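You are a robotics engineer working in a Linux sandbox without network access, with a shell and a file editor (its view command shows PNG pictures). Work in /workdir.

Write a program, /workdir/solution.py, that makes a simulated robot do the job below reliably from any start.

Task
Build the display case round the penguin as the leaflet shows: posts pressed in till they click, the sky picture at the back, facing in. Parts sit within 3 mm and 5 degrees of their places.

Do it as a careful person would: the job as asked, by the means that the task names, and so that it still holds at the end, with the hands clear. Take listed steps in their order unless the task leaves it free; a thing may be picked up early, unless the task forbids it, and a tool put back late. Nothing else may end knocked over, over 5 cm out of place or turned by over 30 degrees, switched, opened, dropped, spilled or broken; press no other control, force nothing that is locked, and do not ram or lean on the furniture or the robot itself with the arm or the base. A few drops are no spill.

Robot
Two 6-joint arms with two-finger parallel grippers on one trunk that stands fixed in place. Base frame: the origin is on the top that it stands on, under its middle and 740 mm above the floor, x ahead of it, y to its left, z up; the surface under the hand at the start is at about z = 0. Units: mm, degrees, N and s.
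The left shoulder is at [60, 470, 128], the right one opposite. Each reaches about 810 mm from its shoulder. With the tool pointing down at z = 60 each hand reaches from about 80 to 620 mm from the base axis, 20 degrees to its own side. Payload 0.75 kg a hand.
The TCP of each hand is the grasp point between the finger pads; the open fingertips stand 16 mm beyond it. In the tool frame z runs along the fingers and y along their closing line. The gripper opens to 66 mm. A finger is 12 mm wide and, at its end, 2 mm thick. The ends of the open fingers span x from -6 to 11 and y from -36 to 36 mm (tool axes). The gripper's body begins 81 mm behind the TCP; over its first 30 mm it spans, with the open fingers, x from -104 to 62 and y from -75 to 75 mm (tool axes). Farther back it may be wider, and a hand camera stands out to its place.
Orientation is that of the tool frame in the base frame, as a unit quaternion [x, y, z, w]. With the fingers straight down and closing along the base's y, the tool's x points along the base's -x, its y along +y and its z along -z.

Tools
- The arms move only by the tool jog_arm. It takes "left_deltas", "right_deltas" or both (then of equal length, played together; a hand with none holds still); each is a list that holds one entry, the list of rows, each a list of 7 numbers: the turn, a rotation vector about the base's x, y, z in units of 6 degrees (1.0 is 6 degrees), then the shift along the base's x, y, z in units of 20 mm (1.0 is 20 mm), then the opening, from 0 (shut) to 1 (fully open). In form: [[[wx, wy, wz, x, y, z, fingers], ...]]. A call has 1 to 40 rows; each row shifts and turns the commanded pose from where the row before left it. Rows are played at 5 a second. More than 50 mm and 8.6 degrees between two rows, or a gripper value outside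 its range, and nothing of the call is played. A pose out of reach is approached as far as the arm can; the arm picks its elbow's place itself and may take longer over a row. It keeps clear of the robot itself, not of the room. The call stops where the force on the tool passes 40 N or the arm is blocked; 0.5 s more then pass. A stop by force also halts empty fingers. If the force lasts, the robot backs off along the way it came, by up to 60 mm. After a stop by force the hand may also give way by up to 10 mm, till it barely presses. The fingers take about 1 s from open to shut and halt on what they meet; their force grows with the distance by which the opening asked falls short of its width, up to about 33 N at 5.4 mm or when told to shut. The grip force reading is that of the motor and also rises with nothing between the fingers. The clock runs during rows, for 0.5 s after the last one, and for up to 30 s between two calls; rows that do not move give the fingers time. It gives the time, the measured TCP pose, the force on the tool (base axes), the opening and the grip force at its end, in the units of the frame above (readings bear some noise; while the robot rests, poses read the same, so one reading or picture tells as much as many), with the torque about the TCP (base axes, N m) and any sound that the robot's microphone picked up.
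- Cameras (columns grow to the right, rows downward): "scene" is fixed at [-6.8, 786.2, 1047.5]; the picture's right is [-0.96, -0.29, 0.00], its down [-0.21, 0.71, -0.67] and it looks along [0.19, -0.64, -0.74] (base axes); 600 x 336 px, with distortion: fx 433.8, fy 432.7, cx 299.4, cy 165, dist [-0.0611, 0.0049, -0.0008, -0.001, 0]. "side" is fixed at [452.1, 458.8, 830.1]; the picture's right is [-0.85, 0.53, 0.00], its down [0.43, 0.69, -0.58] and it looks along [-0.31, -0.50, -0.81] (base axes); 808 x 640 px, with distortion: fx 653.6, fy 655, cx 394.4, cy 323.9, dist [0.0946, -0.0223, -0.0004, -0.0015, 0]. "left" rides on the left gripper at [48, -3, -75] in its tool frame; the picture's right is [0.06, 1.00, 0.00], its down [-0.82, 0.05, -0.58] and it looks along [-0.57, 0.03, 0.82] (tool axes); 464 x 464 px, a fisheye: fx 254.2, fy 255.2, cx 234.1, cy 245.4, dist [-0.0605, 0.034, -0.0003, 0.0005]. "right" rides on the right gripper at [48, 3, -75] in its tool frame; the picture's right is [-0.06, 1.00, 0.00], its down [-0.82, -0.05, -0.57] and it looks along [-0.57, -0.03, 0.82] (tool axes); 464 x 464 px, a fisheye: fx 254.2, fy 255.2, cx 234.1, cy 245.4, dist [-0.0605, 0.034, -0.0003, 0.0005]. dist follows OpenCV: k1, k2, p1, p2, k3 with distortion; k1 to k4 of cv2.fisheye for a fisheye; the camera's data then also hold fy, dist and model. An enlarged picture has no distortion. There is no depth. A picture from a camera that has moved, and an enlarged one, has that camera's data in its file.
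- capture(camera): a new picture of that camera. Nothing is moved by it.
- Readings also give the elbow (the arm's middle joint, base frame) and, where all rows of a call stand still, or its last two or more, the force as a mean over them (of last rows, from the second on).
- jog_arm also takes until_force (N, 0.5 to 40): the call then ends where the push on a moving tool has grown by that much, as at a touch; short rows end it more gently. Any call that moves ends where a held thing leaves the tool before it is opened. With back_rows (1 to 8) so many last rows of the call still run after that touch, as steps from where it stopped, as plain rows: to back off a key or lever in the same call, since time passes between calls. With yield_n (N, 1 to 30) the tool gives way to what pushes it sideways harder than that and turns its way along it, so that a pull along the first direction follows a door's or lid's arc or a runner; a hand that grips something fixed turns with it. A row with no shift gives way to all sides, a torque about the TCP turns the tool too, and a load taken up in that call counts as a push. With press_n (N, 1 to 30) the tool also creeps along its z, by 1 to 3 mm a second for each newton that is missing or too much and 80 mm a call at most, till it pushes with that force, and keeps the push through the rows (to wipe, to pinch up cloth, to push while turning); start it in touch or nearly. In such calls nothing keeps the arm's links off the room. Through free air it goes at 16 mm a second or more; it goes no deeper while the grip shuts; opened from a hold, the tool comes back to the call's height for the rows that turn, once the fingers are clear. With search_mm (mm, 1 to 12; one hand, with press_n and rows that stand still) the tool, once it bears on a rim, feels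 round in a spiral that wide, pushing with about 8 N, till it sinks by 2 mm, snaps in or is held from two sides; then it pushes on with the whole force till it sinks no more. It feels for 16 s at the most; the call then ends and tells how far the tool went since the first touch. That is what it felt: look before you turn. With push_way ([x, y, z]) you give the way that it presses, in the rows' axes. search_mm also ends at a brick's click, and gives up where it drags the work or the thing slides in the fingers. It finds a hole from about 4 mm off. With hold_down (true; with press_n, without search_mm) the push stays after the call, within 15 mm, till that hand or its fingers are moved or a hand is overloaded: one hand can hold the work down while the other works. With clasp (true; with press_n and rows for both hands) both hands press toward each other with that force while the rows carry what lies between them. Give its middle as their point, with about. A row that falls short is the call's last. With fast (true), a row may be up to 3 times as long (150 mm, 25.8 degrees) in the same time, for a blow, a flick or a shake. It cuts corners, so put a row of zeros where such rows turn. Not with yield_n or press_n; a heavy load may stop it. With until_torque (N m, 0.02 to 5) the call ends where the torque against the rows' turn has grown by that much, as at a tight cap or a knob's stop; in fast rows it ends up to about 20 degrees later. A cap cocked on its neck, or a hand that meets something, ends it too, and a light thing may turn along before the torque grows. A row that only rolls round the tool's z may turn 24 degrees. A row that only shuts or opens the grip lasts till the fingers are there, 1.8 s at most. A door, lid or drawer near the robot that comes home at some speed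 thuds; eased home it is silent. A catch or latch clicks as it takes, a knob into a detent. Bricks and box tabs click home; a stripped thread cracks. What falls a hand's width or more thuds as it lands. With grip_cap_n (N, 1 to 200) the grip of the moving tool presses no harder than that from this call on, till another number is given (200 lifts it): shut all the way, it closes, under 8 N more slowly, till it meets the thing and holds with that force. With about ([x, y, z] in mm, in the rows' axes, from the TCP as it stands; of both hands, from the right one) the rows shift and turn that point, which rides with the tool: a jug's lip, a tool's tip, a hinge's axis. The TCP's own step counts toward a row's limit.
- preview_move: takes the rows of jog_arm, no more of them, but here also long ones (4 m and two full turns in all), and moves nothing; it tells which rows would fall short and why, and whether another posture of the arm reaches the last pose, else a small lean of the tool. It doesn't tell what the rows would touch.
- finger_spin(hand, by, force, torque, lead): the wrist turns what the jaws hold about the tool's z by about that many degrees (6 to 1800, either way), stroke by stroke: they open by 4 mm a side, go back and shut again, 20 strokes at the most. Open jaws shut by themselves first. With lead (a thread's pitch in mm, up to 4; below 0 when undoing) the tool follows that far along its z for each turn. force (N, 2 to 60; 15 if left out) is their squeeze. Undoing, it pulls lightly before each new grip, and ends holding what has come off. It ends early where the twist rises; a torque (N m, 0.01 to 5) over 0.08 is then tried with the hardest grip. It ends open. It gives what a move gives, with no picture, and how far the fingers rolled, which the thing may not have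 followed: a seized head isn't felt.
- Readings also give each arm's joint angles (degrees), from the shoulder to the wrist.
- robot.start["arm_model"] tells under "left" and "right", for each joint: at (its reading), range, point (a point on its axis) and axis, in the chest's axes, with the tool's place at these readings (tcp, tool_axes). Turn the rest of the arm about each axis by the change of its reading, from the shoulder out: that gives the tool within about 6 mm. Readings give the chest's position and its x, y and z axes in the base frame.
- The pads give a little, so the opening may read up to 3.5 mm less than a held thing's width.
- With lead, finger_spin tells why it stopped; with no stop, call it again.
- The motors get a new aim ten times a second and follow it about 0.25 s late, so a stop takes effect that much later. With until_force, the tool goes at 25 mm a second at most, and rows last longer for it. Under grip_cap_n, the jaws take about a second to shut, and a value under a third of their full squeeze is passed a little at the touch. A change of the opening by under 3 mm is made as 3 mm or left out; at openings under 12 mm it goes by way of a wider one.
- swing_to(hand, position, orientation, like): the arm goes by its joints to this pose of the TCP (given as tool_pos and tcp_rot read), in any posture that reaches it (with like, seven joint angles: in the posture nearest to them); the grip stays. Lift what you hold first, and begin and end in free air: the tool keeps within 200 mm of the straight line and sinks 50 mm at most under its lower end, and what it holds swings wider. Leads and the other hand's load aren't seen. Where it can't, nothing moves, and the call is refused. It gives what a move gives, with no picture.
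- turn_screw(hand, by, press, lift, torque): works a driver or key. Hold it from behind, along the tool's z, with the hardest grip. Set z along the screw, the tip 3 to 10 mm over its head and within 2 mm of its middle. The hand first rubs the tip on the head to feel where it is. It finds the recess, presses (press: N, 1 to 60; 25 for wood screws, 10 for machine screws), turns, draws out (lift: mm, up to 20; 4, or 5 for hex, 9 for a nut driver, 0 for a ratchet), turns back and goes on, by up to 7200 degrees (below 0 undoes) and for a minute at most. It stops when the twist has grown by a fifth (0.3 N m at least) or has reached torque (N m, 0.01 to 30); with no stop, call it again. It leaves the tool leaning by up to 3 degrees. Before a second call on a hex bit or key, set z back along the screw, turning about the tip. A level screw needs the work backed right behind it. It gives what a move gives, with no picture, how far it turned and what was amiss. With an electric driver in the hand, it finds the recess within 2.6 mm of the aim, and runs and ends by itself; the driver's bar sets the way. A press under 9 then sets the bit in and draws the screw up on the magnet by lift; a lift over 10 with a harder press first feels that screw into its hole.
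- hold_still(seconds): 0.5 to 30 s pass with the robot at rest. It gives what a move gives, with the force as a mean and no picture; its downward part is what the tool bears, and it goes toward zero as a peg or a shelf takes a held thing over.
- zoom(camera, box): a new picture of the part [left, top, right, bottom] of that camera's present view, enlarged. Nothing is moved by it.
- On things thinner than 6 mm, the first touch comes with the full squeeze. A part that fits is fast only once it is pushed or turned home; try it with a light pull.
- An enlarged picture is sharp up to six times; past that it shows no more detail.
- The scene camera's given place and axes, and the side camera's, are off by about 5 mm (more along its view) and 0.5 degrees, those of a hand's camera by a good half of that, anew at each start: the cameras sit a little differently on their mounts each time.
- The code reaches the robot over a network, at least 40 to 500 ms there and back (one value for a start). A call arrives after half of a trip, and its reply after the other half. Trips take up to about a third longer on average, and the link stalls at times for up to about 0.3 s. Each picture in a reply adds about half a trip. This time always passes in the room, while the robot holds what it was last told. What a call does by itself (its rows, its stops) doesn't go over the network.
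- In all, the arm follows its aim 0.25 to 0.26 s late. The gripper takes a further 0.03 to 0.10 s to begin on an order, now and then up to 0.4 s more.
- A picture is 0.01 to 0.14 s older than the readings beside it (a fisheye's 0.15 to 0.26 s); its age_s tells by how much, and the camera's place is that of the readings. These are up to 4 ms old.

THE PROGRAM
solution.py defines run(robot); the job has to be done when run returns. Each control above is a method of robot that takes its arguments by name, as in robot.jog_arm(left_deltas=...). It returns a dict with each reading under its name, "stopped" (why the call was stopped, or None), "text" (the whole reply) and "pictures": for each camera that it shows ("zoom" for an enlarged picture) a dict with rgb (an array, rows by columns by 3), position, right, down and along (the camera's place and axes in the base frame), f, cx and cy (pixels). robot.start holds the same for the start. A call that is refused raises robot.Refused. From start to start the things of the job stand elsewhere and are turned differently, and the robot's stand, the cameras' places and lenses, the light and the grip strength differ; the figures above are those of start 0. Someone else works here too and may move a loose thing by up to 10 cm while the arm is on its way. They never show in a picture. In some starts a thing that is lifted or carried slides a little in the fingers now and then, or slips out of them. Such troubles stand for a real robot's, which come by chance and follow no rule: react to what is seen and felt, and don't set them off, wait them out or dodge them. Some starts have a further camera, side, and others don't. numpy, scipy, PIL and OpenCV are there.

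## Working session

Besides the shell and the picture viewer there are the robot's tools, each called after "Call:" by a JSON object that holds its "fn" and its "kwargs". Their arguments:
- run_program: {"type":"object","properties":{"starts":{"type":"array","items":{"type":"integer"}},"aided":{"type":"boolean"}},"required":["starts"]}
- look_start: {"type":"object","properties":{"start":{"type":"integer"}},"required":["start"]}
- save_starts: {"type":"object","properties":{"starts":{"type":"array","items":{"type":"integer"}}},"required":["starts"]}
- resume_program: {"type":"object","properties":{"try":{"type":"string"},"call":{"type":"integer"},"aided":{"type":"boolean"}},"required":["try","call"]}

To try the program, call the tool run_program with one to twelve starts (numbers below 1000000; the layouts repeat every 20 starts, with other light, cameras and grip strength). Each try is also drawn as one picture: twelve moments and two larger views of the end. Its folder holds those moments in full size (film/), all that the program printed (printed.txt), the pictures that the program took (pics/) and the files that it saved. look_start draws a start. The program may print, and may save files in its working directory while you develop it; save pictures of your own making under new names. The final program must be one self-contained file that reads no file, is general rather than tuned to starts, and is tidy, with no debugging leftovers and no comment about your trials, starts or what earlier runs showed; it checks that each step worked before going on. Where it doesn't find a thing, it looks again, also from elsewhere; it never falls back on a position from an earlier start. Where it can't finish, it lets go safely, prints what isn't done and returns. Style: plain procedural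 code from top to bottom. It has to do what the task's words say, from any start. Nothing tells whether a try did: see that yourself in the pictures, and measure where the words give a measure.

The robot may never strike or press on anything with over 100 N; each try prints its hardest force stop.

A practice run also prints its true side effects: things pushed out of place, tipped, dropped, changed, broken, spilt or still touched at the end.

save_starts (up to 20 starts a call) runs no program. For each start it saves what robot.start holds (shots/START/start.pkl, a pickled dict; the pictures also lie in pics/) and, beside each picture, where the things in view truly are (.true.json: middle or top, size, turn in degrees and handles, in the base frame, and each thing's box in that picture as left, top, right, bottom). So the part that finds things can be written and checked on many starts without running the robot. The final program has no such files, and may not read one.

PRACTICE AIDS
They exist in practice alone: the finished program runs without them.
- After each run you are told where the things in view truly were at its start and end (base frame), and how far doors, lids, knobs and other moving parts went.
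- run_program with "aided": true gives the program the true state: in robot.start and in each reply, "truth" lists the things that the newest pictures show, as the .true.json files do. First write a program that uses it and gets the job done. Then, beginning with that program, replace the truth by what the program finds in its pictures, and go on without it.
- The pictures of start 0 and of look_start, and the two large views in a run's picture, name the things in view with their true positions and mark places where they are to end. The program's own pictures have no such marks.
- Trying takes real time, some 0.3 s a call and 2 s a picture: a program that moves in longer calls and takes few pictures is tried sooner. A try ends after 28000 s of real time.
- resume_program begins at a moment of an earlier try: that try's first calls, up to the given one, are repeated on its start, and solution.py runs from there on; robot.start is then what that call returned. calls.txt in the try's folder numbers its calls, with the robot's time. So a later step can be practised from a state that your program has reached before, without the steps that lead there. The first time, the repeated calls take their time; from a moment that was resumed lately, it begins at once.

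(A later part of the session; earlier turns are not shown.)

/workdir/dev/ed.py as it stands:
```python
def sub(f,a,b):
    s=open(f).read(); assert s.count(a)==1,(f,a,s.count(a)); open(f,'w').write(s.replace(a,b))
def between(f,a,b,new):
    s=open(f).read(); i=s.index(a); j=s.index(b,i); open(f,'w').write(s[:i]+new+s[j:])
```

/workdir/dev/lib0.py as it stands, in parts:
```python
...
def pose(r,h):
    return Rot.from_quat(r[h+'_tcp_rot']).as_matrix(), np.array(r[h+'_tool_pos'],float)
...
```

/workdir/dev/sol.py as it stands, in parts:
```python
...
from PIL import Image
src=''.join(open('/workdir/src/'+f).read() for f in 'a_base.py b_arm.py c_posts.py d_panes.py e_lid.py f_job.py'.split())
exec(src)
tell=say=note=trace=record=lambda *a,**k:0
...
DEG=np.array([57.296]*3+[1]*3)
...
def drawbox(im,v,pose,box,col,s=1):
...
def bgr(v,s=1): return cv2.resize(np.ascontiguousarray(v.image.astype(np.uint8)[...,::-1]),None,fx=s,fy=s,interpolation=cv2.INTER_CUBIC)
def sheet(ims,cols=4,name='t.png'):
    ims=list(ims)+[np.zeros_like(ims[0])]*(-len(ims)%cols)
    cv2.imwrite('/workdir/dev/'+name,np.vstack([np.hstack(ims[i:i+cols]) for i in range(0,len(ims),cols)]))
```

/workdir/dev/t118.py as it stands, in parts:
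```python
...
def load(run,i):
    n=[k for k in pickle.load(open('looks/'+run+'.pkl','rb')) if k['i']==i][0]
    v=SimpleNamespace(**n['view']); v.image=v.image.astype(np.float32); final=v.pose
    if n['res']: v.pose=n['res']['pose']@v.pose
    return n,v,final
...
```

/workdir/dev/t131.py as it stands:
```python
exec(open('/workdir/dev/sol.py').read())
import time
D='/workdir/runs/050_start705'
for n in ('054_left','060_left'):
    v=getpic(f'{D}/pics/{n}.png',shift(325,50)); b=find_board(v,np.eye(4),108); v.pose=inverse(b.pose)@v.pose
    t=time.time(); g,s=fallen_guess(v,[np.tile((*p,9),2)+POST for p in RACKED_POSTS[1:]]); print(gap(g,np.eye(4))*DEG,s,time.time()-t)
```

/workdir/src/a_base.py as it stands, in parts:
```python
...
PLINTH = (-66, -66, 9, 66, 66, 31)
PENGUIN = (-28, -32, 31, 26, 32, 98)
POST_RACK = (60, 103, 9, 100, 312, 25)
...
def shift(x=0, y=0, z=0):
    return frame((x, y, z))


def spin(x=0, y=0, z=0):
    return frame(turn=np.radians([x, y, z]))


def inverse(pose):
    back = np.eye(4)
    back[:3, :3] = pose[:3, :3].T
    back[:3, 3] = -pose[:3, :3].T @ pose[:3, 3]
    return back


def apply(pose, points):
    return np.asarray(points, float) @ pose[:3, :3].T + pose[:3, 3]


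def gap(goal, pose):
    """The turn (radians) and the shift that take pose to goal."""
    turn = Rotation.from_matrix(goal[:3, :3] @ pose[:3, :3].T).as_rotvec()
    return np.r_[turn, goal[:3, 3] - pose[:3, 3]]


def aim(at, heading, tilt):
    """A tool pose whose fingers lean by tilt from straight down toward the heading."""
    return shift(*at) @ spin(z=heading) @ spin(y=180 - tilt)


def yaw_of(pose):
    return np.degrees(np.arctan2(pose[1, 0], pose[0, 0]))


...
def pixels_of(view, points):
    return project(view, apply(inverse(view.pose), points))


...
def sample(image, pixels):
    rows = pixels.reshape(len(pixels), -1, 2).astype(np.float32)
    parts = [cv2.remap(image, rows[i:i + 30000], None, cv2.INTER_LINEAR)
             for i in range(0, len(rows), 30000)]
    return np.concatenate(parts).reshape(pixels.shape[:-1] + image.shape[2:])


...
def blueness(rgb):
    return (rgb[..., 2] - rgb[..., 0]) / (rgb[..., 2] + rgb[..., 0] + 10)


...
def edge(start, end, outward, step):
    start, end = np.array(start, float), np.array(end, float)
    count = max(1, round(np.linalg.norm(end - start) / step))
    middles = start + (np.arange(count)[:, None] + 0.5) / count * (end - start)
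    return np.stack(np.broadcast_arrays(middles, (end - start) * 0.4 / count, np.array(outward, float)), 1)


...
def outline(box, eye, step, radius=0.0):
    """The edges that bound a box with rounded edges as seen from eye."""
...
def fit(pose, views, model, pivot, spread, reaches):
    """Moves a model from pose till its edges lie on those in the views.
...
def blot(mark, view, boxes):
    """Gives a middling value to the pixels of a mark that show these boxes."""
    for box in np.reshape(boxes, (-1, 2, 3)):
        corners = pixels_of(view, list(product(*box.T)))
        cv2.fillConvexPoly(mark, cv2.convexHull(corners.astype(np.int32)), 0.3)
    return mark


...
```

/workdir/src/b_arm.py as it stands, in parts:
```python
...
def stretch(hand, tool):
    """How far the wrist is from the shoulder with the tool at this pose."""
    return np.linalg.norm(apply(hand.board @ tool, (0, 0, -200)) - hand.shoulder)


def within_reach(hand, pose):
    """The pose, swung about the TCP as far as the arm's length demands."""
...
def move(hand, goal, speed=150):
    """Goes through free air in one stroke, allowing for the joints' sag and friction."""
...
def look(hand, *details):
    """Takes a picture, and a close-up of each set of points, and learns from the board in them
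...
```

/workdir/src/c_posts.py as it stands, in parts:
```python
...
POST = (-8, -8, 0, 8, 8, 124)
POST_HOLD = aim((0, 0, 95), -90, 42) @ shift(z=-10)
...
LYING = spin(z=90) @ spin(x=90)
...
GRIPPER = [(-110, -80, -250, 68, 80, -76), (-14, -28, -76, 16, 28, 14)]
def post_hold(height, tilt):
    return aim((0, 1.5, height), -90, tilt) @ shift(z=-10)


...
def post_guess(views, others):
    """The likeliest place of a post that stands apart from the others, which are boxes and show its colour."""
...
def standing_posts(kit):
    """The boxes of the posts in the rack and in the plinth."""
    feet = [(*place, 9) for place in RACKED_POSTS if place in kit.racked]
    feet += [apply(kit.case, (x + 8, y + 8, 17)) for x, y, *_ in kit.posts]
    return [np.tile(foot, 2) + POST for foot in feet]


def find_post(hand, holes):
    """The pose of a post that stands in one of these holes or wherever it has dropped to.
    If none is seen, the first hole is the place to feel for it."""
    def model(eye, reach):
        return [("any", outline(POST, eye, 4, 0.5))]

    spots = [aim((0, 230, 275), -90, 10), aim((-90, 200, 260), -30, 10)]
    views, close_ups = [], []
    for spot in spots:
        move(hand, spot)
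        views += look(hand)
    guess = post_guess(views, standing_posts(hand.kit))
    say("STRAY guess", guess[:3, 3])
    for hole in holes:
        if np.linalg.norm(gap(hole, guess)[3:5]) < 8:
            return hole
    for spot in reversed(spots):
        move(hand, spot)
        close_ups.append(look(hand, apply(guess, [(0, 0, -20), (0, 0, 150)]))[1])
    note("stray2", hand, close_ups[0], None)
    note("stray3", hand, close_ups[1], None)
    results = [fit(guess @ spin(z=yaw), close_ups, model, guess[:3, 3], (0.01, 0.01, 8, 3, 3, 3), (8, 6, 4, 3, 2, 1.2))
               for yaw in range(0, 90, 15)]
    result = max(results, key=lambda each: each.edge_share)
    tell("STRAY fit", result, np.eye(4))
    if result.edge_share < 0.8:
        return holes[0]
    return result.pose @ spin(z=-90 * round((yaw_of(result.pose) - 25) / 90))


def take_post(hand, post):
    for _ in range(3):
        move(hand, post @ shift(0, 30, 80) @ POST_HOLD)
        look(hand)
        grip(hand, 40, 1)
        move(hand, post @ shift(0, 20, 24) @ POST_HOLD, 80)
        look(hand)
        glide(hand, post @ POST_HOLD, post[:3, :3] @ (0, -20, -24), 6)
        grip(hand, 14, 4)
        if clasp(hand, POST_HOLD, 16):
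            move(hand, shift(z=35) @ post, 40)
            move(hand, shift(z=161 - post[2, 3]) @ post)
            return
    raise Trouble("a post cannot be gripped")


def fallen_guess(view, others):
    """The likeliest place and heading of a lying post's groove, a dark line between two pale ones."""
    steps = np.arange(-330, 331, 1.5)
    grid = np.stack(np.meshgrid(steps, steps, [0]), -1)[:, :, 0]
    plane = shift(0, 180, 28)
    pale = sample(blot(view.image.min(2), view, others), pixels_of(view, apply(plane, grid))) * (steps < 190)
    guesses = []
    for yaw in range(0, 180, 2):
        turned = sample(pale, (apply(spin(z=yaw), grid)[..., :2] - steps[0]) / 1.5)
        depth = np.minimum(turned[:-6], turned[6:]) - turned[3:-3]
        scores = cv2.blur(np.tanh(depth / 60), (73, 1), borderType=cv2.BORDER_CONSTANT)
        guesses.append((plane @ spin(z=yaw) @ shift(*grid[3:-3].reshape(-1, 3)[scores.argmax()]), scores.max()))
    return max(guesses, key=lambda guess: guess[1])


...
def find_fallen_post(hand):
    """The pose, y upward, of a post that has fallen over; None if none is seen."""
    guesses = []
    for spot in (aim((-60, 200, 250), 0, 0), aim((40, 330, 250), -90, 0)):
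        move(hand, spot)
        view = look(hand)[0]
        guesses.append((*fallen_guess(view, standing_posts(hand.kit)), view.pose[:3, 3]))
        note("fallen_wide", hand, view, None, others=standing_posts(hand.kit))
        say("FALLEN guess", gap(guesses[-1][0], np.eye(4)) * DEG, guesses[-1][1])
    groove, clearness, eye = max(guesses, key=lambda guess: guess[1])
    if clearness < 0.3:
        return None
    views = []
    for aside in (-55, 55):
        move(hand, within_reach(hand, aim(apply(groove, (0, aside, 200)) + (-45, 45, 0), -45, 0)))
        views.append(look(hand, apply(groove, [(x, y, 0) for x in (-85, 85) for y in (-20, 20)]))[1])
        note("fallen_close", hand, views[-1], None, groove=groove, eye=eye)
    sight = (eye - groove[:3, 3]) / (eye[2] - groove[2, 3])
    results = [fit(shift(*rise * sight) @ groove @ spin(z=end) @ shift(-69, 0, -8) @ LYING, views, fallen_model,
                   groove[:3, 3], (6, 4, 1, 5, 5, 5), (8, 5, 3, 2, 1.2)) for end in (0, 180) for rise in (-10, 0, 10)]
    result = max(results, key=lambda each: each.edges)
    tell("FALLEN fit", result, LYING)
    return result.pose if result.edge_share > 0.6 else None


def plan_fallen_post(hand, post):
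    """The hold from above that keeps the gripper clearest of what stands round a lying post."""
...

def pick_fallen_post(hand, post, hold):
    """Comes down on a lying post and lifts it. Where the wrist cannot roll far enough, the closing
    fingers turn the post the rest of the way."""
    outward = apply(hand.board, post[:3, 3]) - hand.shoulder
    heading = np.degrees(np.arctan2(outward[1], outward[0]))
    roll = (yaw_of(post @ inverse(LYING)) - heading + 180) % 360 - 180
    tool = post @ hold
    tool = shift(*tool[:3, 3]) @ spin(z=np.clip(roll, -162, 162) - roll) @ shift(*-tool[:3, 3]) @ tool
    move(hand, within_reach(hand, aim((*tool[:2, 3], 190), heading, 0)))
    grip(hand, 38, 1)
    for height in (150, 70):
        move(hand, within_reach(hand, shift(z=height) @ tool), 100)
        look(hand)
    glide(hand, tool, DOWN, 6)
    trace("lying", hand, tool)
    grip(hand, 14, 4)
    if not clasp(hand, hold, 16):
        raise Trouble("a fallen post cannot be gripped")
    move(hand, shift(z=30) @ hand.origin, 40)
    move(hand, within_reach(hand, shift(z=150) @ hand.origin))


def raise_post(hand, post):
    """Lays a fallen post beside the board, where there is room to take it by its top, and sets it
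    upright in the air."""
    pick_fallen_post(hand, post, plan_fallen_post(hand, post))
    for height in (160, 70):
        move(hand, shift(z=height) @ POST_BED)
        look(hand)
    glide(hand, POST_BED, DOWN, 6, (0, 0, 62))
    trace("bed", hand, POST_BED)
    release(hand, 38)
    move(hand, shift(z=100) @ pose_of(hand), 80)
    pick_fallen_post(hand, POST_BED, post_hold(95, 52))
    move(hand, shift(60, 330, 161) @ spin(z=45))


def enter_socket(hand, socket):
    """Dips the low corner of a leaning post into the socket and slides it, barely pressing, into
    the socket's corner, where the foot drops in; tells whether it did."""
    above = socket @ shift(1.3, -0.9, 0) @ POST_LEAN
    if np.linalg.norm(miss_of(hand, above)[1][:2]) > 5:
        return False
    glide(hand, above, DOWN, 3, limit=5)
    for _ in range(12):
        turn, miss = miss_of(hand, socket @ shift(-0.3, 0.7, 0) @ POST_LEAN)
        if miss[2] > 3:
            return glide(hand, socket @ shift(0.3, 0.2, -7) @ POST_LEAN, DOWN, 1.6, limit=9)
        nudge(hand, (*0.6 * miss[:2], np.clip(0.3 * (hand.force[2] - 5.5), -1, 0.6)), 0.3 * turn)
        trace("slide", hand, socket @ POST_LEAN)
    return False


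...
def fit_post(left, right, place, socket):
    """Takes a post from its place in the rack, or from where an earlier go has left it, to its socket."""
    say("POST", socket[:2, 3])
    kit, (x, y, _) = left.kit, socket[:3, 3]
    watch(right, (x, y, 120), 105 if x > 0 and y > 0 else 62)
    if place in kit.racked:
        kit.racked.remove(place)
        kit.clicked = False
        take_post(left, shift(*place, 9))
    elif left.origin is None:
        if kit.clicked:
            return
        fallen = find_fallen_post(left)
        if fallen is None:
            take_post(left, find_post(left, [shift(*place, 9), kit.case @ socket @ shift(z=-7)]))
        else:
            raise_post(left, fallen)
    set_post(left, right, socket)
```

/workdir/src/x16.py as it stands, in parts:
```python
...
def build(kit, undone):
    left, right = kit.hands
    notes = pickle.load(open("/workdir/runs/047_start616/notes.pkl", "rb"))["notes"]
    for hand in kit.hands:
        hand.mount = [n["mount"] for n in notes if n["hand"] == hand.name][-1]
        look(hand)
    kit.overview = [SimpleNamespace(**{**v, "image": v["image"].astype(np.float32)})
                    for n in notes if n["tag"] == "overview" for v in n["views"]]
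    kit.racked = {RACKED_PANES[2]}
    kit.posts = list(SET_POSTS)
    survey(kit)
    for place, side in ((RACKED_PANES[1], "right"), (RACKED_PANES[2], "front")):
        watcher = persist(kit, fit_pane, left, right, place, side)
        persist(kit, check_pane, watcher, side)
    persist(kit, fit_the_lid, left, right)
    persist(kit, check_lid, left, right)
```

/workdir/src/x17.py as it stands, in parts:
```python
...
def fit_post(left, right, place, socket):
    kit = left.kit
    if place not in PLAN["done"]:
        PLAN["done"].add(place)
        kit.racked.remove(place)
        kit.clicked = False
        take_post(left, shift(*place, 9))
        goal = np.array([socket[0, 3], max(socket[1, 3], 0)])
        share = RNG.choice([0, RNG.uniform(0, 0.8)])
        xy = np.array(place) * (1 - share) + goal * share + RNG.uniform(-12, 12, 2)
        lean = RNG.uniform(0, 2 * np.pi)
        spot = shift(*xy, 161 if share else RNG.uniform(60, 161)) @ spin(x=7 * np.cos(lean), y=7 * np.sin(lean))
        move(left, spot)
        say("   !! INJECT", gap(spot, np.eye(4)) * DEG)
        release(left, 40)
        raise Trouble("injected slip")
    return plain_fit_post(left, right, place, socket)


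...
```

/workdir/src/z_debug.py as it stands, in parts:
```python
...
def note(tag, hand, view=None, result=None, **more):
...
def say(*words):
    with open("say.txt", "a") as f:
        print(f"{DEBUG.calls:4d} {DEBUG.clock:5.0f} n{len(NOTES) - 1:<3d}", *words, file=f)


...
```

View /workdir/dev/t.png

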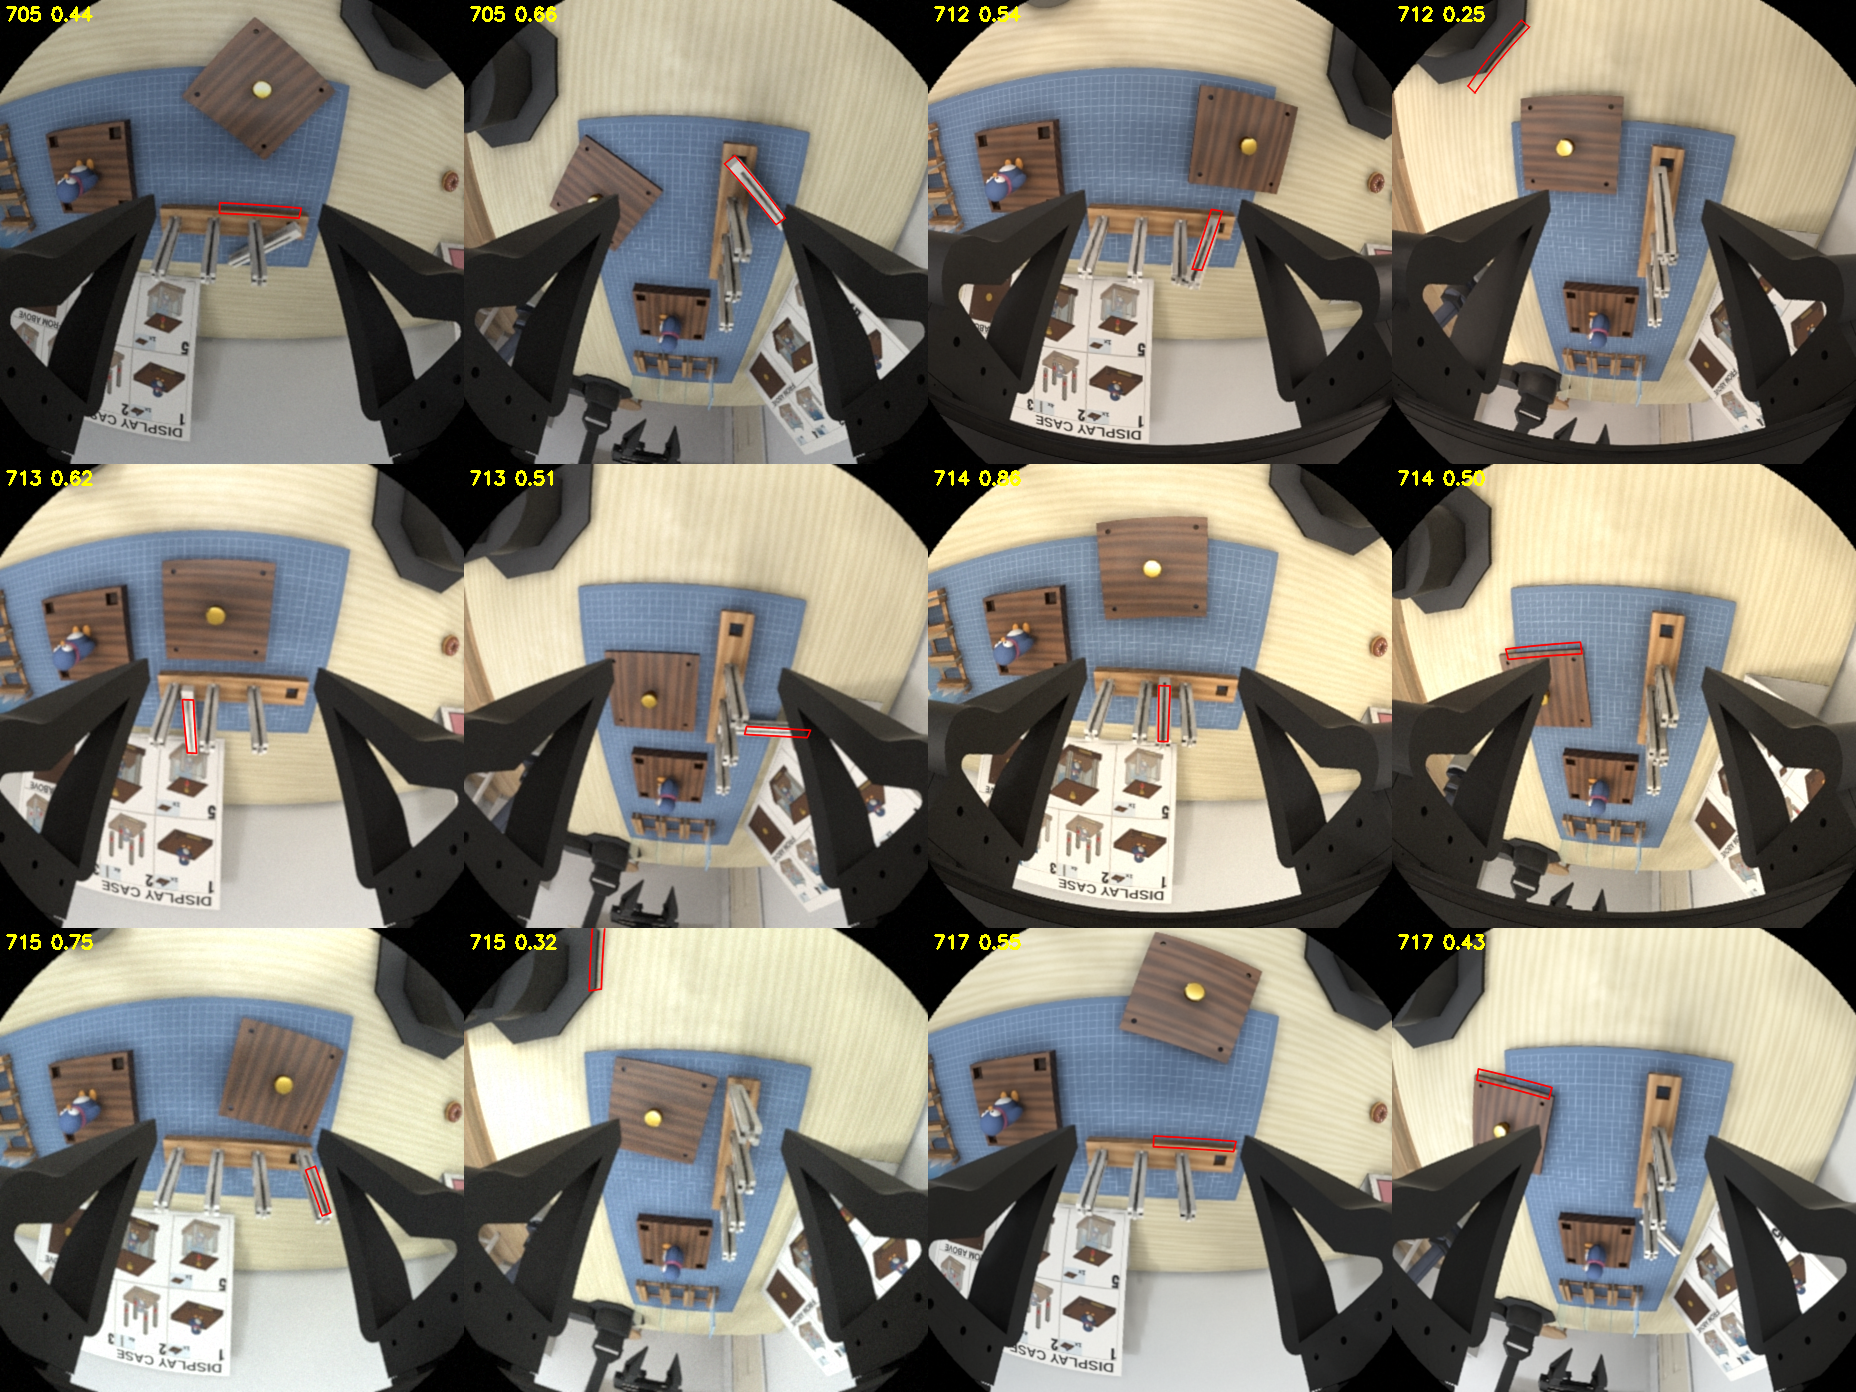

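```bash
cd /workdir/src; PYTHONPATH=../dev python3 - <<'E'
from ed import *
between('c_posts.py','def find_post(hand, holes):','def take_post(hand, post):','''def crowding(hand, tool):
    """How badly the gripper would run into the kit with the tool at this pose, or overstretch the arm."""
    kit = hand.kit
    boxes = [POST_RACK, *standing_posts(kit), *(np.tile(kit.case[:3, 3], 2) + box for box in (PLINTH, PENGUIN))]
    points = np.concatenate([np.mgrid[x0:x1:5, y0:y1:5, z1:z0:-5].reshape(3, -1).T for x0, y0, z0, x1, y1, z1 in boxes])
    points = apply(inverse(tool), points)
    struck = sum(((points > box[:3]) & (points < box[3:])).all(1).sum() for box in GRIPPER)
    return 3 * struck + max(stretch(hand, tool) - 560, 0)


def find_standing_post(hand, holes):
    """The pose of a post that stands in one of these holes or wherever it has dropped to, turned
    to its best side for gripping; None if none is seen."""
    def model(eye, reach):
        return [("any", outline(POST, eye, 4, 0.5))]

    spots = [aim((0, 230, 275), -90, 10), aim((-90, 200, 260), -30, 10)]
    views, close_ups = [], []
    for spot in spots:
        move(hand, spot)
        views += look(hand)
    guess = post_guess(views, standing_posts(hand.kit))
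    say("STRAY guess", guess[:3, 3])
    note("stray0", hand, views[0], None, others=standing_posts(hand.kit))
    note("stray1", hand, views[1], None)
    for hole in holes:
        if np.linalg.norm(gap(hole, guess)[3:5]) < 8:
            return hole
    for spot in reversed(spots):
        move(hand, spot)
        close_ups.append(look(hand, apply(guess, [(0, 0, -20), (0, 0, 150)]))[1])
    note("stray2", hand, close_ups[0], None)
    note("stray3", hand, close_ups[1], None)
    results = [fit(guess @ spin(z=yaw), close_ups, model, guess[:3, 3], (0.01, 0.01, 8, 3, 3, 3), (8, 6, 4, 3, 2, 1.2))
               for yaw in range(0, 90, 15)]
    result = max(results, key=lambda each: each.edge_share)
    tell("STRAY fit", result, np.eye(4))
    if result.edge_share < 0.8:
        return None
    poses = [result.pose @ spin(z=yaw) for yaw in range(0, 360, 90)]
    return min(poses, key=lambda pose: crowding(hand, pose @ POST_HOLD) + (abs(yaw_of(pose) - 25) / 20) ** 3)


''')
between('c_posts.py','def fallen_guess(view, others):','def pick_fallen_post(hand, post, hold):','''def groove_guess(view, others):
    """The likeliest place and heading of a lying post's groove, a dark line between two pale grey
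    ones, and how clearly it shows, from 0 to 1. others are boxes to pass over."""
    steps = np.arange(-330, 331, 1.5)
    grid = np.stack(np.meshgrid(steps, steps, [0]), -1)[:, :, 0]
    plane = shift(0, 180, 28)
    pale = blot(view.image.min(2) * (np.abs(blueness(view.image)) < 0.14), view, others)
    pale = sample(pale, pixels_of(view, apply(plane, grid))) * (steps < 200)
    guesses = []
    for yaw in range(0, 180, 2):
        turned = sample(pale, (apply(spin(z=yaw), grid)[..., :2] - steps[0]) / 1.5)
        depth = np.clip(np.minimum(turned[:-6], turned[6:]) - turned[3:-3], 0, 80) / 80
        scores = cv2.blur(depth, (73, 1), borderType=cv2.BORDER_CONSTANT)
        guesses.append((plane @ spin(z=yaw) @ shift(*grid[3:-3].reshape(-1, 3)[scores.argmax()]), scores.max()))
    return max(guesses, key=lambda guess: guess[1])


def fallen_model(eye, reach):
    groove = np.concatenate([edge((2.2 * side, 8, 16), (2.2 * side, 8, 124), (side, 0, 0), 6) for side in (1, -1)])
    return [("any", outline(POST, eye, 4, 0.5)), ("dark", groove)]


def see_fallen_post(hand, groove, eye):
    """The pose, y upward, of a post that lies where its groove was seen from eye; None if there is none."""
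    views = []
    for aside in (-55, 55):
        move(hand, within_reach(hand, aim(apply(groove, (0, aside, 180)) + (15, -15, 0), -45, 0)))
        views.append(look(hand, apply(groove, [(x, y, 0) for x in (-85, 85) for y in (-20, 20)]))[1])
        note("fallen_close", hand, views[-1], None, groove=groove, eye=eye)
    sight = (eye - groove[:3, 3]) / (eye[2] - groove[2, 3])
    results = [fit(shift(*rise * sight) @ groove @ spin(z=end) @ shift(-69, 0, -8) @ LYING, views, fallen_model,
                   groove[:3, 3], (6, 4, 1, 5, 5, 5), (8, 5, 3, 2, 1.2)) for end in (0, 180) for rise in (-10, 0, 10)]
    result = max(results, key=lambda each: each.edges)
    tell("FALLEN fit", result, LYING)
    return result.pose if result.edge_share > 0.6 else None


def find_fallen_post(hand):
    for x, y in ((110, 230), (-10, 200), (110, 110), (40, 60)):
        move(hand, within_reach(hand, aim((x, y, 230), 0, 0)))
        view = look(hand)[0]
        groove, clearness = groove_guess(view, standing_posts(hand.kit))
        note("fallen_wide", hand, view, None, others=standing_posts(hand.kit))
        say("FALLEN guess", gap(groove, np.eye(4)) * DEG, clearness)
        post = see_fallen_post(hand, groove, view.pose[:3, 3]) if clearness > 0.45 else None
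        if post is not None:
            return post
    return None


''')
sub('c_posts.py','''    pick_fallen_post(hand, post, plan_fallen_post(hand, post))
''','''    plans = [(crowding(hand, post @ post_hold(height, tilt)) + 0.1 * abs(height - 62) + 0.2 * abs(tilt - 90), height, tilt)
             for height, tilt in product(range(14, 111, 8), range(66, 115, 8))]
    say("FALLEN plan", min(plans))
    pick_fallen_post(hand, post, post_hold(*min(plans)[1:]))
''')
sub('c_posts.py','''        fallen = find_fallen_post(left)
        if fallen is None:
            take_post(left, find_post(left, [shift(*place, 9), kit.case @ socket @ shift(z=-7)]))
        else:
            raise_post(left, fallen)
''','''        retake_post(left, [shift(*place, 9), kit.case @ socket @ shift(z=-7)])
''')
sub('c_posts.py','''def enter_socket(hand, socket):''','''def retake_post(hand, holes):
    """Takes up a post that has dropped. If it is not seen, the first of the holes is the place to feel for it."""
    post = find_standing_post(hand, holes)
    if post is not None:
        return take_post(hand, post)
    post = find_fallen_post(hand)
    if post is not None:
        return raise_post(hand, post)
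    return take_post(hand, holes[0])


def enter_socket(hand, socket):''')
sub('x17.py','spin(x=7 * np.cos(lean), y=7 * np.sin(lean))','spin(x=13 * np.cos(lean), y=13 * np.sin(lean))')
E
cat > ../dev/t132.py <<'E'
exec(open('/workdir/dev/sol.py').read())
ims=[]
for D in sorted(glob.glob('/workdir/runs/'+sys.argv[1]+'*')):
    N=pickle.load(open(D+'/notes.pkl','rb'))['notes']
    for n in [n for n in N if n['tag']=='fallen_wide'][:int(sys.argv[2])]:
        v=SimpleNamespace(**{**n['view'],'image':n['view']['image'].astype('f')})
        g,s=groove_guess(v,n['others']); print(D[-3:],gap(g,np.eye(4))[2:]*DEG[2:],round(float(s),2))
        im=bgr(v); drawbox(im,v,g,(-55,-8,0,55,8,0),(0,0,255)); cv2.putText(im,f'{D[-3:]} {s:.2f}',(5,20),0,.6,(0,255,255),2); ims.append(im)
sheet(ims,4)
E
python3 ../dev/t132.py 051 2; ./mk x17.py
```

```text
705 [ 142.   -139.85  178.86   28.  ] 0.67
705 [136.   121.98 241.54  28.  ] 0.75
712 [  88.   -135.73  -10.38   28.  ] 1.0
712 [ 86.    87.83 403.92  28.  ] 1.0
713 [  0.  145.5 144.   28. ] 0.67
713 [  0.  145.5 136.5  28. ] 0.53
714 [ 86.    25.58 438.34  28.  ] 1.0
714 [  84.   -120.71  423.45   28.  ] 1.0
715 [ 30.   142.72 343.8   28.  ] 0.75
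715 [166.   -28.79 262.93  28.  ] 0.45
717 [ 74.   -95.97 226.24  28.  ] 0.73
717 [  74.   -180.63  252.08   28.  ] 0.61
unused []
long lines [1015, 1238, 1716, 1792]
```

```bash
cd /workdir/src; PYTHONPATH=../dev python3 - <<'E'
from ed import *
between('c_posts.py','''    pale = blot(view.image.min(2) * (np.abs''','''        scores = cv2.blur(depth''','''    marks = np.dstack([blot(view.image.min(2), view, others), np.exp(-(blueness(view.image) / 0.2) ** 4)])
    marks = sample(marks, pixels_of(view, apply(plane, grid))) * (steps < 200)[:, None]
    guesses = []
    for yaw in range(0, 180, 2):
        turned = sample(marks, (apply(spin(z=yaw), grid)[..., :2] - steps[0]) / 1.5)
        pale, grey = np.moveaxis(np.minimum(turned[:-6], turned[6:]), 2, 0)
        depth = grey * np.clip((pale - turned[3:-3, :, 0]) / 70, 0, 1)
''')
E
python3 ../dev/t132.py 051 2; python3 - <<'E'
s=open('/workdir/dev/t131.py').read().replace('fallen_guess','groove_guess'); exec(s)
E
./mk x17.py
```

```text
705 [126.   124.65 248.32  28.  ] 0.43
705 [136.   121.98 241.54  28.  ] 0.78
712 [172.   114.76 274.45  28.  ] 0.6
712 [  44.   -140.9   433.87   28.  ] 0.25
713 [  0.  145.5 144.   28. ] 0.75
713 [  0.  145.5 136.5  28. ] 0.58
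714 [  2.   131.13 207.09  28.  ] 0.97
714 [  90.  -148.5  402.    28. ] 0.28
715 [ 30.   142.72 343.8   28.  ] 0.85
715 [114.    84.46 281.64  28.  ] 0.32
717 [  46.  -197.5  372.8   28. ] 0.26
717 [  90.  -148.5  447.    28. ] 0.34
[  0.     0.   130.    51.61 307.51  28.  ] 0.73393226 0.4058852195739746
[  0.     0.   136.    36.63 330.22  28.  ] 0.95653 0.40681958198547363
unused []
long lines [1016, 1239, 1717, 1793]
```

Call:
{"fn": "run_program", "kwargs": {"starts": [705,712,713,714,715,717], "aided": true}}

```text
start 705: the program ran to its end; ended at 1015 s after 805 calls; force stops 0; side effects: none; picture: runs/052_start705/film.png
truly, at the start (base frame, mm): sky pane middle [420.0, -165.0, 68.0], turned -90.0 degrees; clear pane middle [360.0, -165.0, 68.0], turned -90.0 degrees; clear pane middle [300.0, -165.0, 68.0], turned -90.0 degrees; clear pane middle [240.0, -165.0, 68.0], turned -90.0 degrees; case lid middle [221.0, 277.0, 22.0], turned -37.0 degrees; grooved corner post middle [405.0, 340.0, 75.0], turned -90.0 degrees; grooved corner post middle [405.0, 285.0, 75.0], turned -90.0 degrees; grooved corner post middle [405.0, 230.0, 75.0], turned -90.0 degrees; grooved corner post middle [405.0, 175.0, 75.0], turned -90.0 degrees; penguin plinth middle [325.0, 50.0, 54.0], turned -90.0 degrees; blue work board middle [345.0, 50.0, 16.0], turned -90.0 degrees; display case leaflet middle [621.0, -8.0, 133.0], turned -93.0 degrees
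truly, at the end (base frame, mm): sky pane middle [420.0, -165.0, 68.0], turned -90.0 degrees; clear pane middle [360.0, -165.0, 68.0], turned -90.0 degrees; clear pane middle [300.0, -165.0, 68.0], turned -90.0 degrees; clear pane middle [240.0, -165.0, 68.0], turned -90.0 degrees; case lid middle [221.0, 277.0, 22.0], turned -37.0 degrees; grooved corner post middle [376.0, -2.0, 83.0], turned 180.0 degrees; grooved corner post middle [272.0, -2.0, 83.0], turned 180.0 degrees; grooved corner post middle [273.0, 102.0, 83.0], turned 1.0 degrees; grooved corner post middle [363.0, 430.0, 8.0], turned 89.0 degrees; penguin plinth middle [325.0, 50.0, 54.0], turned -90.0 degrees; blue work board middle [345.0, 50.0, 16.0], turned -90.0 degrees; display case leaflet middle [621.0, -8.0, 133.0], turned -93.0 degrees; clay doughnut middle [290.0, 630.0, 9.0], turned 90.0 degrees
truly, parts that move: pink mailer right lid wing turns from 90 (shut) to 0 (open) degrees: 0 at the start, 0 to 0 on the way, 0 at the end; pink mailer right inner wall turns from 90 (shut) to 0 (open) degrees: 0 at the start, 0 to 0 on the way, 0 at the end; pink mailer right back ear turns from 90 (shut) to 0 (open) degrees: 0 at the start, 0 to 0 on the way, 0 at the end
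Stopped, since harness ends. Not done: back right post, front right post, front left post, back left post, sky pane, left pane, right pane, front pane, lid.

start 712: the program ran to its end; ended at 844 s after 662 calls; force stops 0; side effects: none; picture: runs/052_start712/film.png
truly, at the start (base frame, mm): sky pane middle [370.0, -265.0, 68.0], turned -90.0 degrees; clear pane middle [310.0, -265.0, 68.0], turned -90.0 degrees; clear pane middle [250.0, -265.0, 68.0], turned -90.0 degrees; clear pane middle [190.0, -265.0, 68.0], turned -90.0 degrees; case lid middle [229.0, 256.0, 22.0], turned -1.0 degrees; grooved corner post middle [355.0, 240.0, 75.0], turned -90.0 degrees; grooved corner post middle [355.0, 185.0, 75.0], turned -90.0 degrees; grooved corner post middle [355.0, 130.0, 75.0], turned -90.0 degrees; grooved corner post middle [355.0, 75.0, 75.0], turned -90.0 degrees; penguin plinth middle [275.0, -50.0, 54.0], turned -90.0 degrees; blue work board middle [295.0, -50.0, 16.0], turned -90.0 degrees; display case leaflet middle [582.0, -55.0, 133.0], turned -89.0 degrees
truly, at the end (base frame, mm): sky pane middle [370.0, -265.0, 68.0], turned -90.0 degrees; clear pane middle [310.0, -265.0, 68.0], turned -90.0 degrees; clear pane middle [250.0, -265.0, 68.0], turned -90.0 degrees; clear pane middle [190.0, -265.0, 68.0], turned -90.0 degrees; case lid middle [229.0, 255.0, 22.0], turned -1.0 degrees; grooved corner post middle [326.0, -102.0, 83.0], turned 179.0 degrees; grooved corner post middle [322.0, 331.0, 8.0], turned 158.0 degrees; grooved corner post middle [355.0, 130.0, 75.0], turned -90.0 degrees; grooved corner post middle [355.0, 75.0, 75.0], turned -90.0 degrees; penguin plinth middle [275.0, -50.0, 54.0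], turned -90.0 degrees; blue work board middle [295.0, -50.0, 16.0], turned -90.0 degrees; display case leaflet middle [582.0, -55.0, 133.0], turned -89.0 degrees; clay doughnut middle [240.0, 530.0, 9.0], turned 90.0 degrees
truly, parts that move: pink mailer right lid wing turns from 90 (shut) to 0 (open) degrees: 0 at the start, 0 to 0 on the way, 0 at the end; pink mailer right back ear turns from 90 (shut) to 0 (open) degrees: 0 at the start, 0 to 0 on the way, 0 at the end; pink mailer right inner wall turns from 90 (shut) to 0 (open) degrees: 0 at the start, 0 to 0 on the way, 0 at the end
Stopped, since harness ends. Not done: back right post, front right post, front left post, back left post, sky pane, left pane, right pane, front pane, lid.

start 713: the program ran to its end; ended at 230 s after 135 calls; force stops 0; side effects: none; picture: runs/052_start713/film.png
truly, at the start (base frame, mm): sky pane middle [370.0, -215.0, 68.0], turned -90.0 degrees; clear pane middle [310.0, -215.0, 68.0], turned -90.0 degrees; clear pane middle [250.0, -215.0, 68.0], turned -90.0 degrees; clear pane middle [190.0, -215.0, 68.0], turned -90.0 degrees; case lid middle [248.0, 181.0, 22.0], turned 91.0 degrees; grooved corner post middle [355.0, 290.0, 75.0], turned -90.0 degrees; grooved corner post middle [355.0, 235.0, 75.0], turned -90.0 degrees; grooved corner post middle [355.0, 180.0, 75.0], turned -90.0 degrees; grooved corner post middle [355.0, 125.0, 75.0], turned -90.0 degrees; penguin plinth middle [275.0, 0.0, 54.0], turned -90.0 degrees; blue work board middle [295.0, 0.0, 16.0], turned -90.0 degrees; display case leaflet middle [561.0, -12.0, 133.0], turned -90.0 degrees
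truly, at the end (base frame, mm): sky pane middle [370.0, -215.0, 68.0], turned -90.0 degrees; clear pane middle [310.0, -215.0, 68.0], turned -90.0 degrees; clear pane middle [250.0, -215.0, 68.0], turned -90.0 degrees; clear pane middle [190.0, -215.0, 68.0], turned -90.0 degrees; case lid middle [248.0, 181.0, 22.0], turned 90.0 degrees; grooved corner post middle [66.0, 233.0, 8.0], turned 123.0 degrees; grooved corner post middle [355.0, 235.0, 75.0], turned -90.0 degrees; grooved corner post middle [355.0, 180.0, 75.0], turned -90.0 degrees; grooved corner post middle [355.0, 125.0, 75.0], turned -90.0 degrees; penguin plinth middle [275.0, 0.0, 54.0], turned -90.0 degrees; blue work board middle [295.0, 0.0, 16.0], turned -90.0 degrees; pink mailer right inner wall middle [45.0, 676.0, 2.0], turned to 0.0 degrees (shut 90.0, open 0.0); display case leaflet middle [561.0, -12.0, 133.0], turned -90.0 degrees; pink mailer right wall top middle [45.0, 705.0, 2.0], turned to 0.0 degrees (shut 90.0, open 0.0); pink mailer right front ear middle [-37.0, 740.0, 2.0], turned to -0.0 degrees (shut 90.0, open 0.0); pink mailer right outer wall middle [45.0, 735.0, 2.0], turned to -0.0 degrees (shut 90.0, open 0.0)
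truly, parts that move: pink mailer right inner wall turns from 90 (shut) to 0 (open) degrees: 0 at the start, 0 to 0 on the way, 0 at the end; pink mailer right wall top turns from 90 (shut) to 0 (open) degrees: 0 at the start, 0 to 0 on the way, 0 at the end; pink mailer right front ear turns from 90 (shut) to 0 (open) degrees: -0 at the start, -0 to -0 on the way, -0 at the end; pink mailer right outer wall turns from 90 (shut) to 0 (open) degrees: -0 at the start, -0 to -0 on the way, -0 at the end
Stopped, since the left hand's camera does not see the board. Not done: back right post, front right post, front left post, back left post, sky pane, left pane, right pane, front pane, lid.

start 714: the program ran to its end; ended at 851 s after 657 calls; force stops 0; side effects: none; picture: runs/052_start714/film.png
truly, at the start (base frame, mm): sky pane middle [420.0, -165.0, 68.0], turned -90.0 degrees; clear pane middle [360.0, -165.0, 68.0], turned -90.0 degrees; clear pane middle [300.0, -165.0, 68.0], turned -90.0 degrees; clear pane middle [240.0, -165.0, 68.0], turned -90.0 degrees; case lid middle [239.0, 232.0, 22.0], turned 95.0 degrees; grooved corner post middle [405.0, 340.0, 75.0], turned -90.0 degrees; grooved corner post middle [405.0, 285.0, 75.0], turned -90.0 degrees; grooved corner post middle [405.0, 230.0, 75.0], turned -90.0 degrees; grooved corner post middle [405.0, 175.0, 75.0], turned -90.0 degrees; penguin plinth middle [325.0, 50.0, 54.0], turned -90.0 degrees; blue work board middle [345.0, 50.0, 16.0], turned -90.0 degrees; display case leaflet middle [637.0, 78.0, 133.0], turned -89.0 degrees
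truly, at the end (base frame, mm): sky pane middle [420.0, -165.0, 68.0], turned -90.0 degrees; clear pane middle [360.0, -165.0, 68.0], turned -90.0 degrees; clear pane middle [300.0, -165.0, 68.0], turned -90.0 degrees; clear pane middle [240.0, -165.0, 68.0], turned -90.0 degrees; case lid middle [239.0, 232.0, 22.0], turned 95.0 degrees; grooved corner post middle [374.0, -2.0, 83.0], turned 179.0 degrees; grooved corner post middle [379.0, 429.0, 8.0], turned 157.0 degrees; grooved corner post middle [405.0, 230.0, 75.0], turned -90.0 degrees; grooved corner post middle [405.0, 175.0, 75.0], turned -90.0 degrees; penguin plinth middle [324.0, 52.0, 54.0], turned -91.0 degrees; blue work board middle [345.0, 50.0, 16.0], turned -90.0 degrees; clay doughnut middle [290.0, 630.0, 9.0], turned 90.0 degrees; display case leaflet middle [637.0, 78.0, 133.0], turned -89.0 degrees
truly, parts that move: pink mailer right lid wing turns from 90 (shut) to 0 (open) degrees: 0 at the start, 0 to 0 on the way, 0 at the end; pink mailer right inner wall turns from 90 (shut) to 0 (open) degrees: 0 at the start, 0 to 0 on the way, 0 at the end; pink mailer right back ear turns from 90 (shut) to 0 (open) degrees: 0 at the start, 0 to 0 on the way, 0 at the end
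Stopped, since harness ends. Not done: back right post, front right post, front left post, back left post, sky pane, left pane, right pane, front pane, lid.

start 715: the program ran to its end; ended at 274 s after 140 calls; force stops 0; side effects: none; picture: runs/052_start715/film.png
truly, at the start (base frame, mm): sky pane middle [370.0, -215.0, 68.0], turned -90.0 degrees; clear pane middle [310.0, -215.0, 68.0], turned -90.0 degrees; clear pane middle [250.0, -215.0, 68.0], turned -90.0 degrees; clear pane middle [190.0, -215.0, 68.0], turned -90.0 degrees; case lid middle [247.0, 255.0, 22.0], turned -10.0 degrees; grooved corner post middle [355.0, 290.0, 75.0], turned -90.0 degrees; grooved corner post middle [355.0, 235.0, 75.0], turned -90.0 degrees; grooved corner post middle [355.0, 180.0, 75.0], turned -90.0 degrees; grooved corner post middle [355.0, 125.0, 75.0], turned -90.0 degrees; penguin plinth middle [275.0, 0.0, 54.0], turned -90.0 degrees; blue work board middle [295.0, 0.0, 16.0], turned -90.0 degrees; display case leaflet middle [590.0, 2.0, 133.0], turned -89.0 degrees
truly, at the end (base frame, mm): sky pane middle [370.0, -215.0, 68.0], turned -90.0 degrees; clear pane middle [310.0, -215.0, 68.0], turned -90.0 degrees; clear pane middle [250.0, -215.0, 68.0], turned -90.0 degrees; clear pane middle [190.0, -215.0, 68.0], turned -90.0 degrees; case lid middle [247.0, 255.0, 22.0], turned -10.0 degrees; grooved corner post middle [109.0, 239.0, 13.0], turned 131.0 degrees; grooved corner post middle [355.0, 235.0, 75.0], turned -90.0 degrees; grooved corner post middle [355.0, 180.0, 75.0], turned -90.0 degrees; grooved corner post middle [355.0, 125.0, 75.0], turned -90.0 degrees; penguin plinth middle [275.0, 0.0, 54.0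], turned -90.0 degrees; blue work board middle [295.0, 0.0, 16.0], turned -90.0 degrees; display case leaflet middle [590.0, 2.0, 133.0], turned -89.0 degrees
truly, parts that move: pink mailer right inner wall turns from 90 (shut) to 0 (open) degrees: 0 at the start, 0 to 0 on the way, 0 at the end
Stopped, since the left hand's camera does not see the board. Not done: back right post, front right post, front left post, back left post, sky pane, left pane, right pane, front pane, lid.

start 717: the program ran to its end; ended at 268 s after 188 calls; force stops 0; side effects: none; picture: runs/052_start717/film.png
truly, at the start (base frame, mm): sky pane middle [420.0, -215.0, 68.0], turned -90.0 degrees; clear pane middle [360.0, -215.0, 68.0], turned -90.0 degrees; clear pane middle [300.0, -215.0, 68.0], turned -90.0 degrees; clear pane middle [240.0, -215.0, 68.0], turned -90.0 degrees; case lid middle [189.0, 229.0, 21.0], turned -105.0 degrees; grooved corner post middle [405.0, 290.0, 75.0], turned -90.0 degrees; grooved corner post middle [405.0, 235.0, 75.0], turned -90.0 degrees; grooved corner post middle [405.0, 180.0, 75.0], turned -90.0 degrees; grooved corner post middle [405.0, 125.0, 75.0], turned -90.0 degrees; penguin plinth middle [325.0, 0.0, 54.0], turned -90.0 degrees; blue work board middle [345.0, 0.0, 16.0], turned -90.0 degrees; display case leaflet middle [618.0, -52.0, 133.0], turned -92.0 degrees
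truly, at the end (base frame, mm): sky pane middle [420.0, -215.0, 68.0], turned -90.0 degrees; clear pane middle [360.0, -215.0, 68.0], turned -90.0 degrees; clear pane middle [300.0, -215.0, 68.0], turned -90.0 degrees; clear pane middle [240.0, -215.0, 68.0], turned -90.0 degrees; case lid middle [189.0, 229.0, 21.0], turned -105.0 degrees; grooved corner post middle [386.0, 104.0, 74.0], turned -110.0 degrees; grooved corner post middle [405.0, 235.0, 75.0], turned -90.0 degrees; grooved corner post middle [405.0, 180.0, 75.0], turned -90.0 degrees; grooved corner post middle [405.0, 129.0, 75.0], turned -90.0 degrees; penguin plinth middle [325.0, 0.0, 54.0], turned -90.0 degrees; blue work board middle [345.0, 0.0, 16.0], turned -90.0 degrees; display case leaflet middle [618.0, -52.0, 133.0], turned -92.0 degrees; clay doughnut middle [290.0, 580.0, 9.0], turned 90.0 degrees
Stopped, since harness ends. Not done: back right post, front right post, front left post, back left post, sky pane, left pane, right pane, front pane, lid.
```

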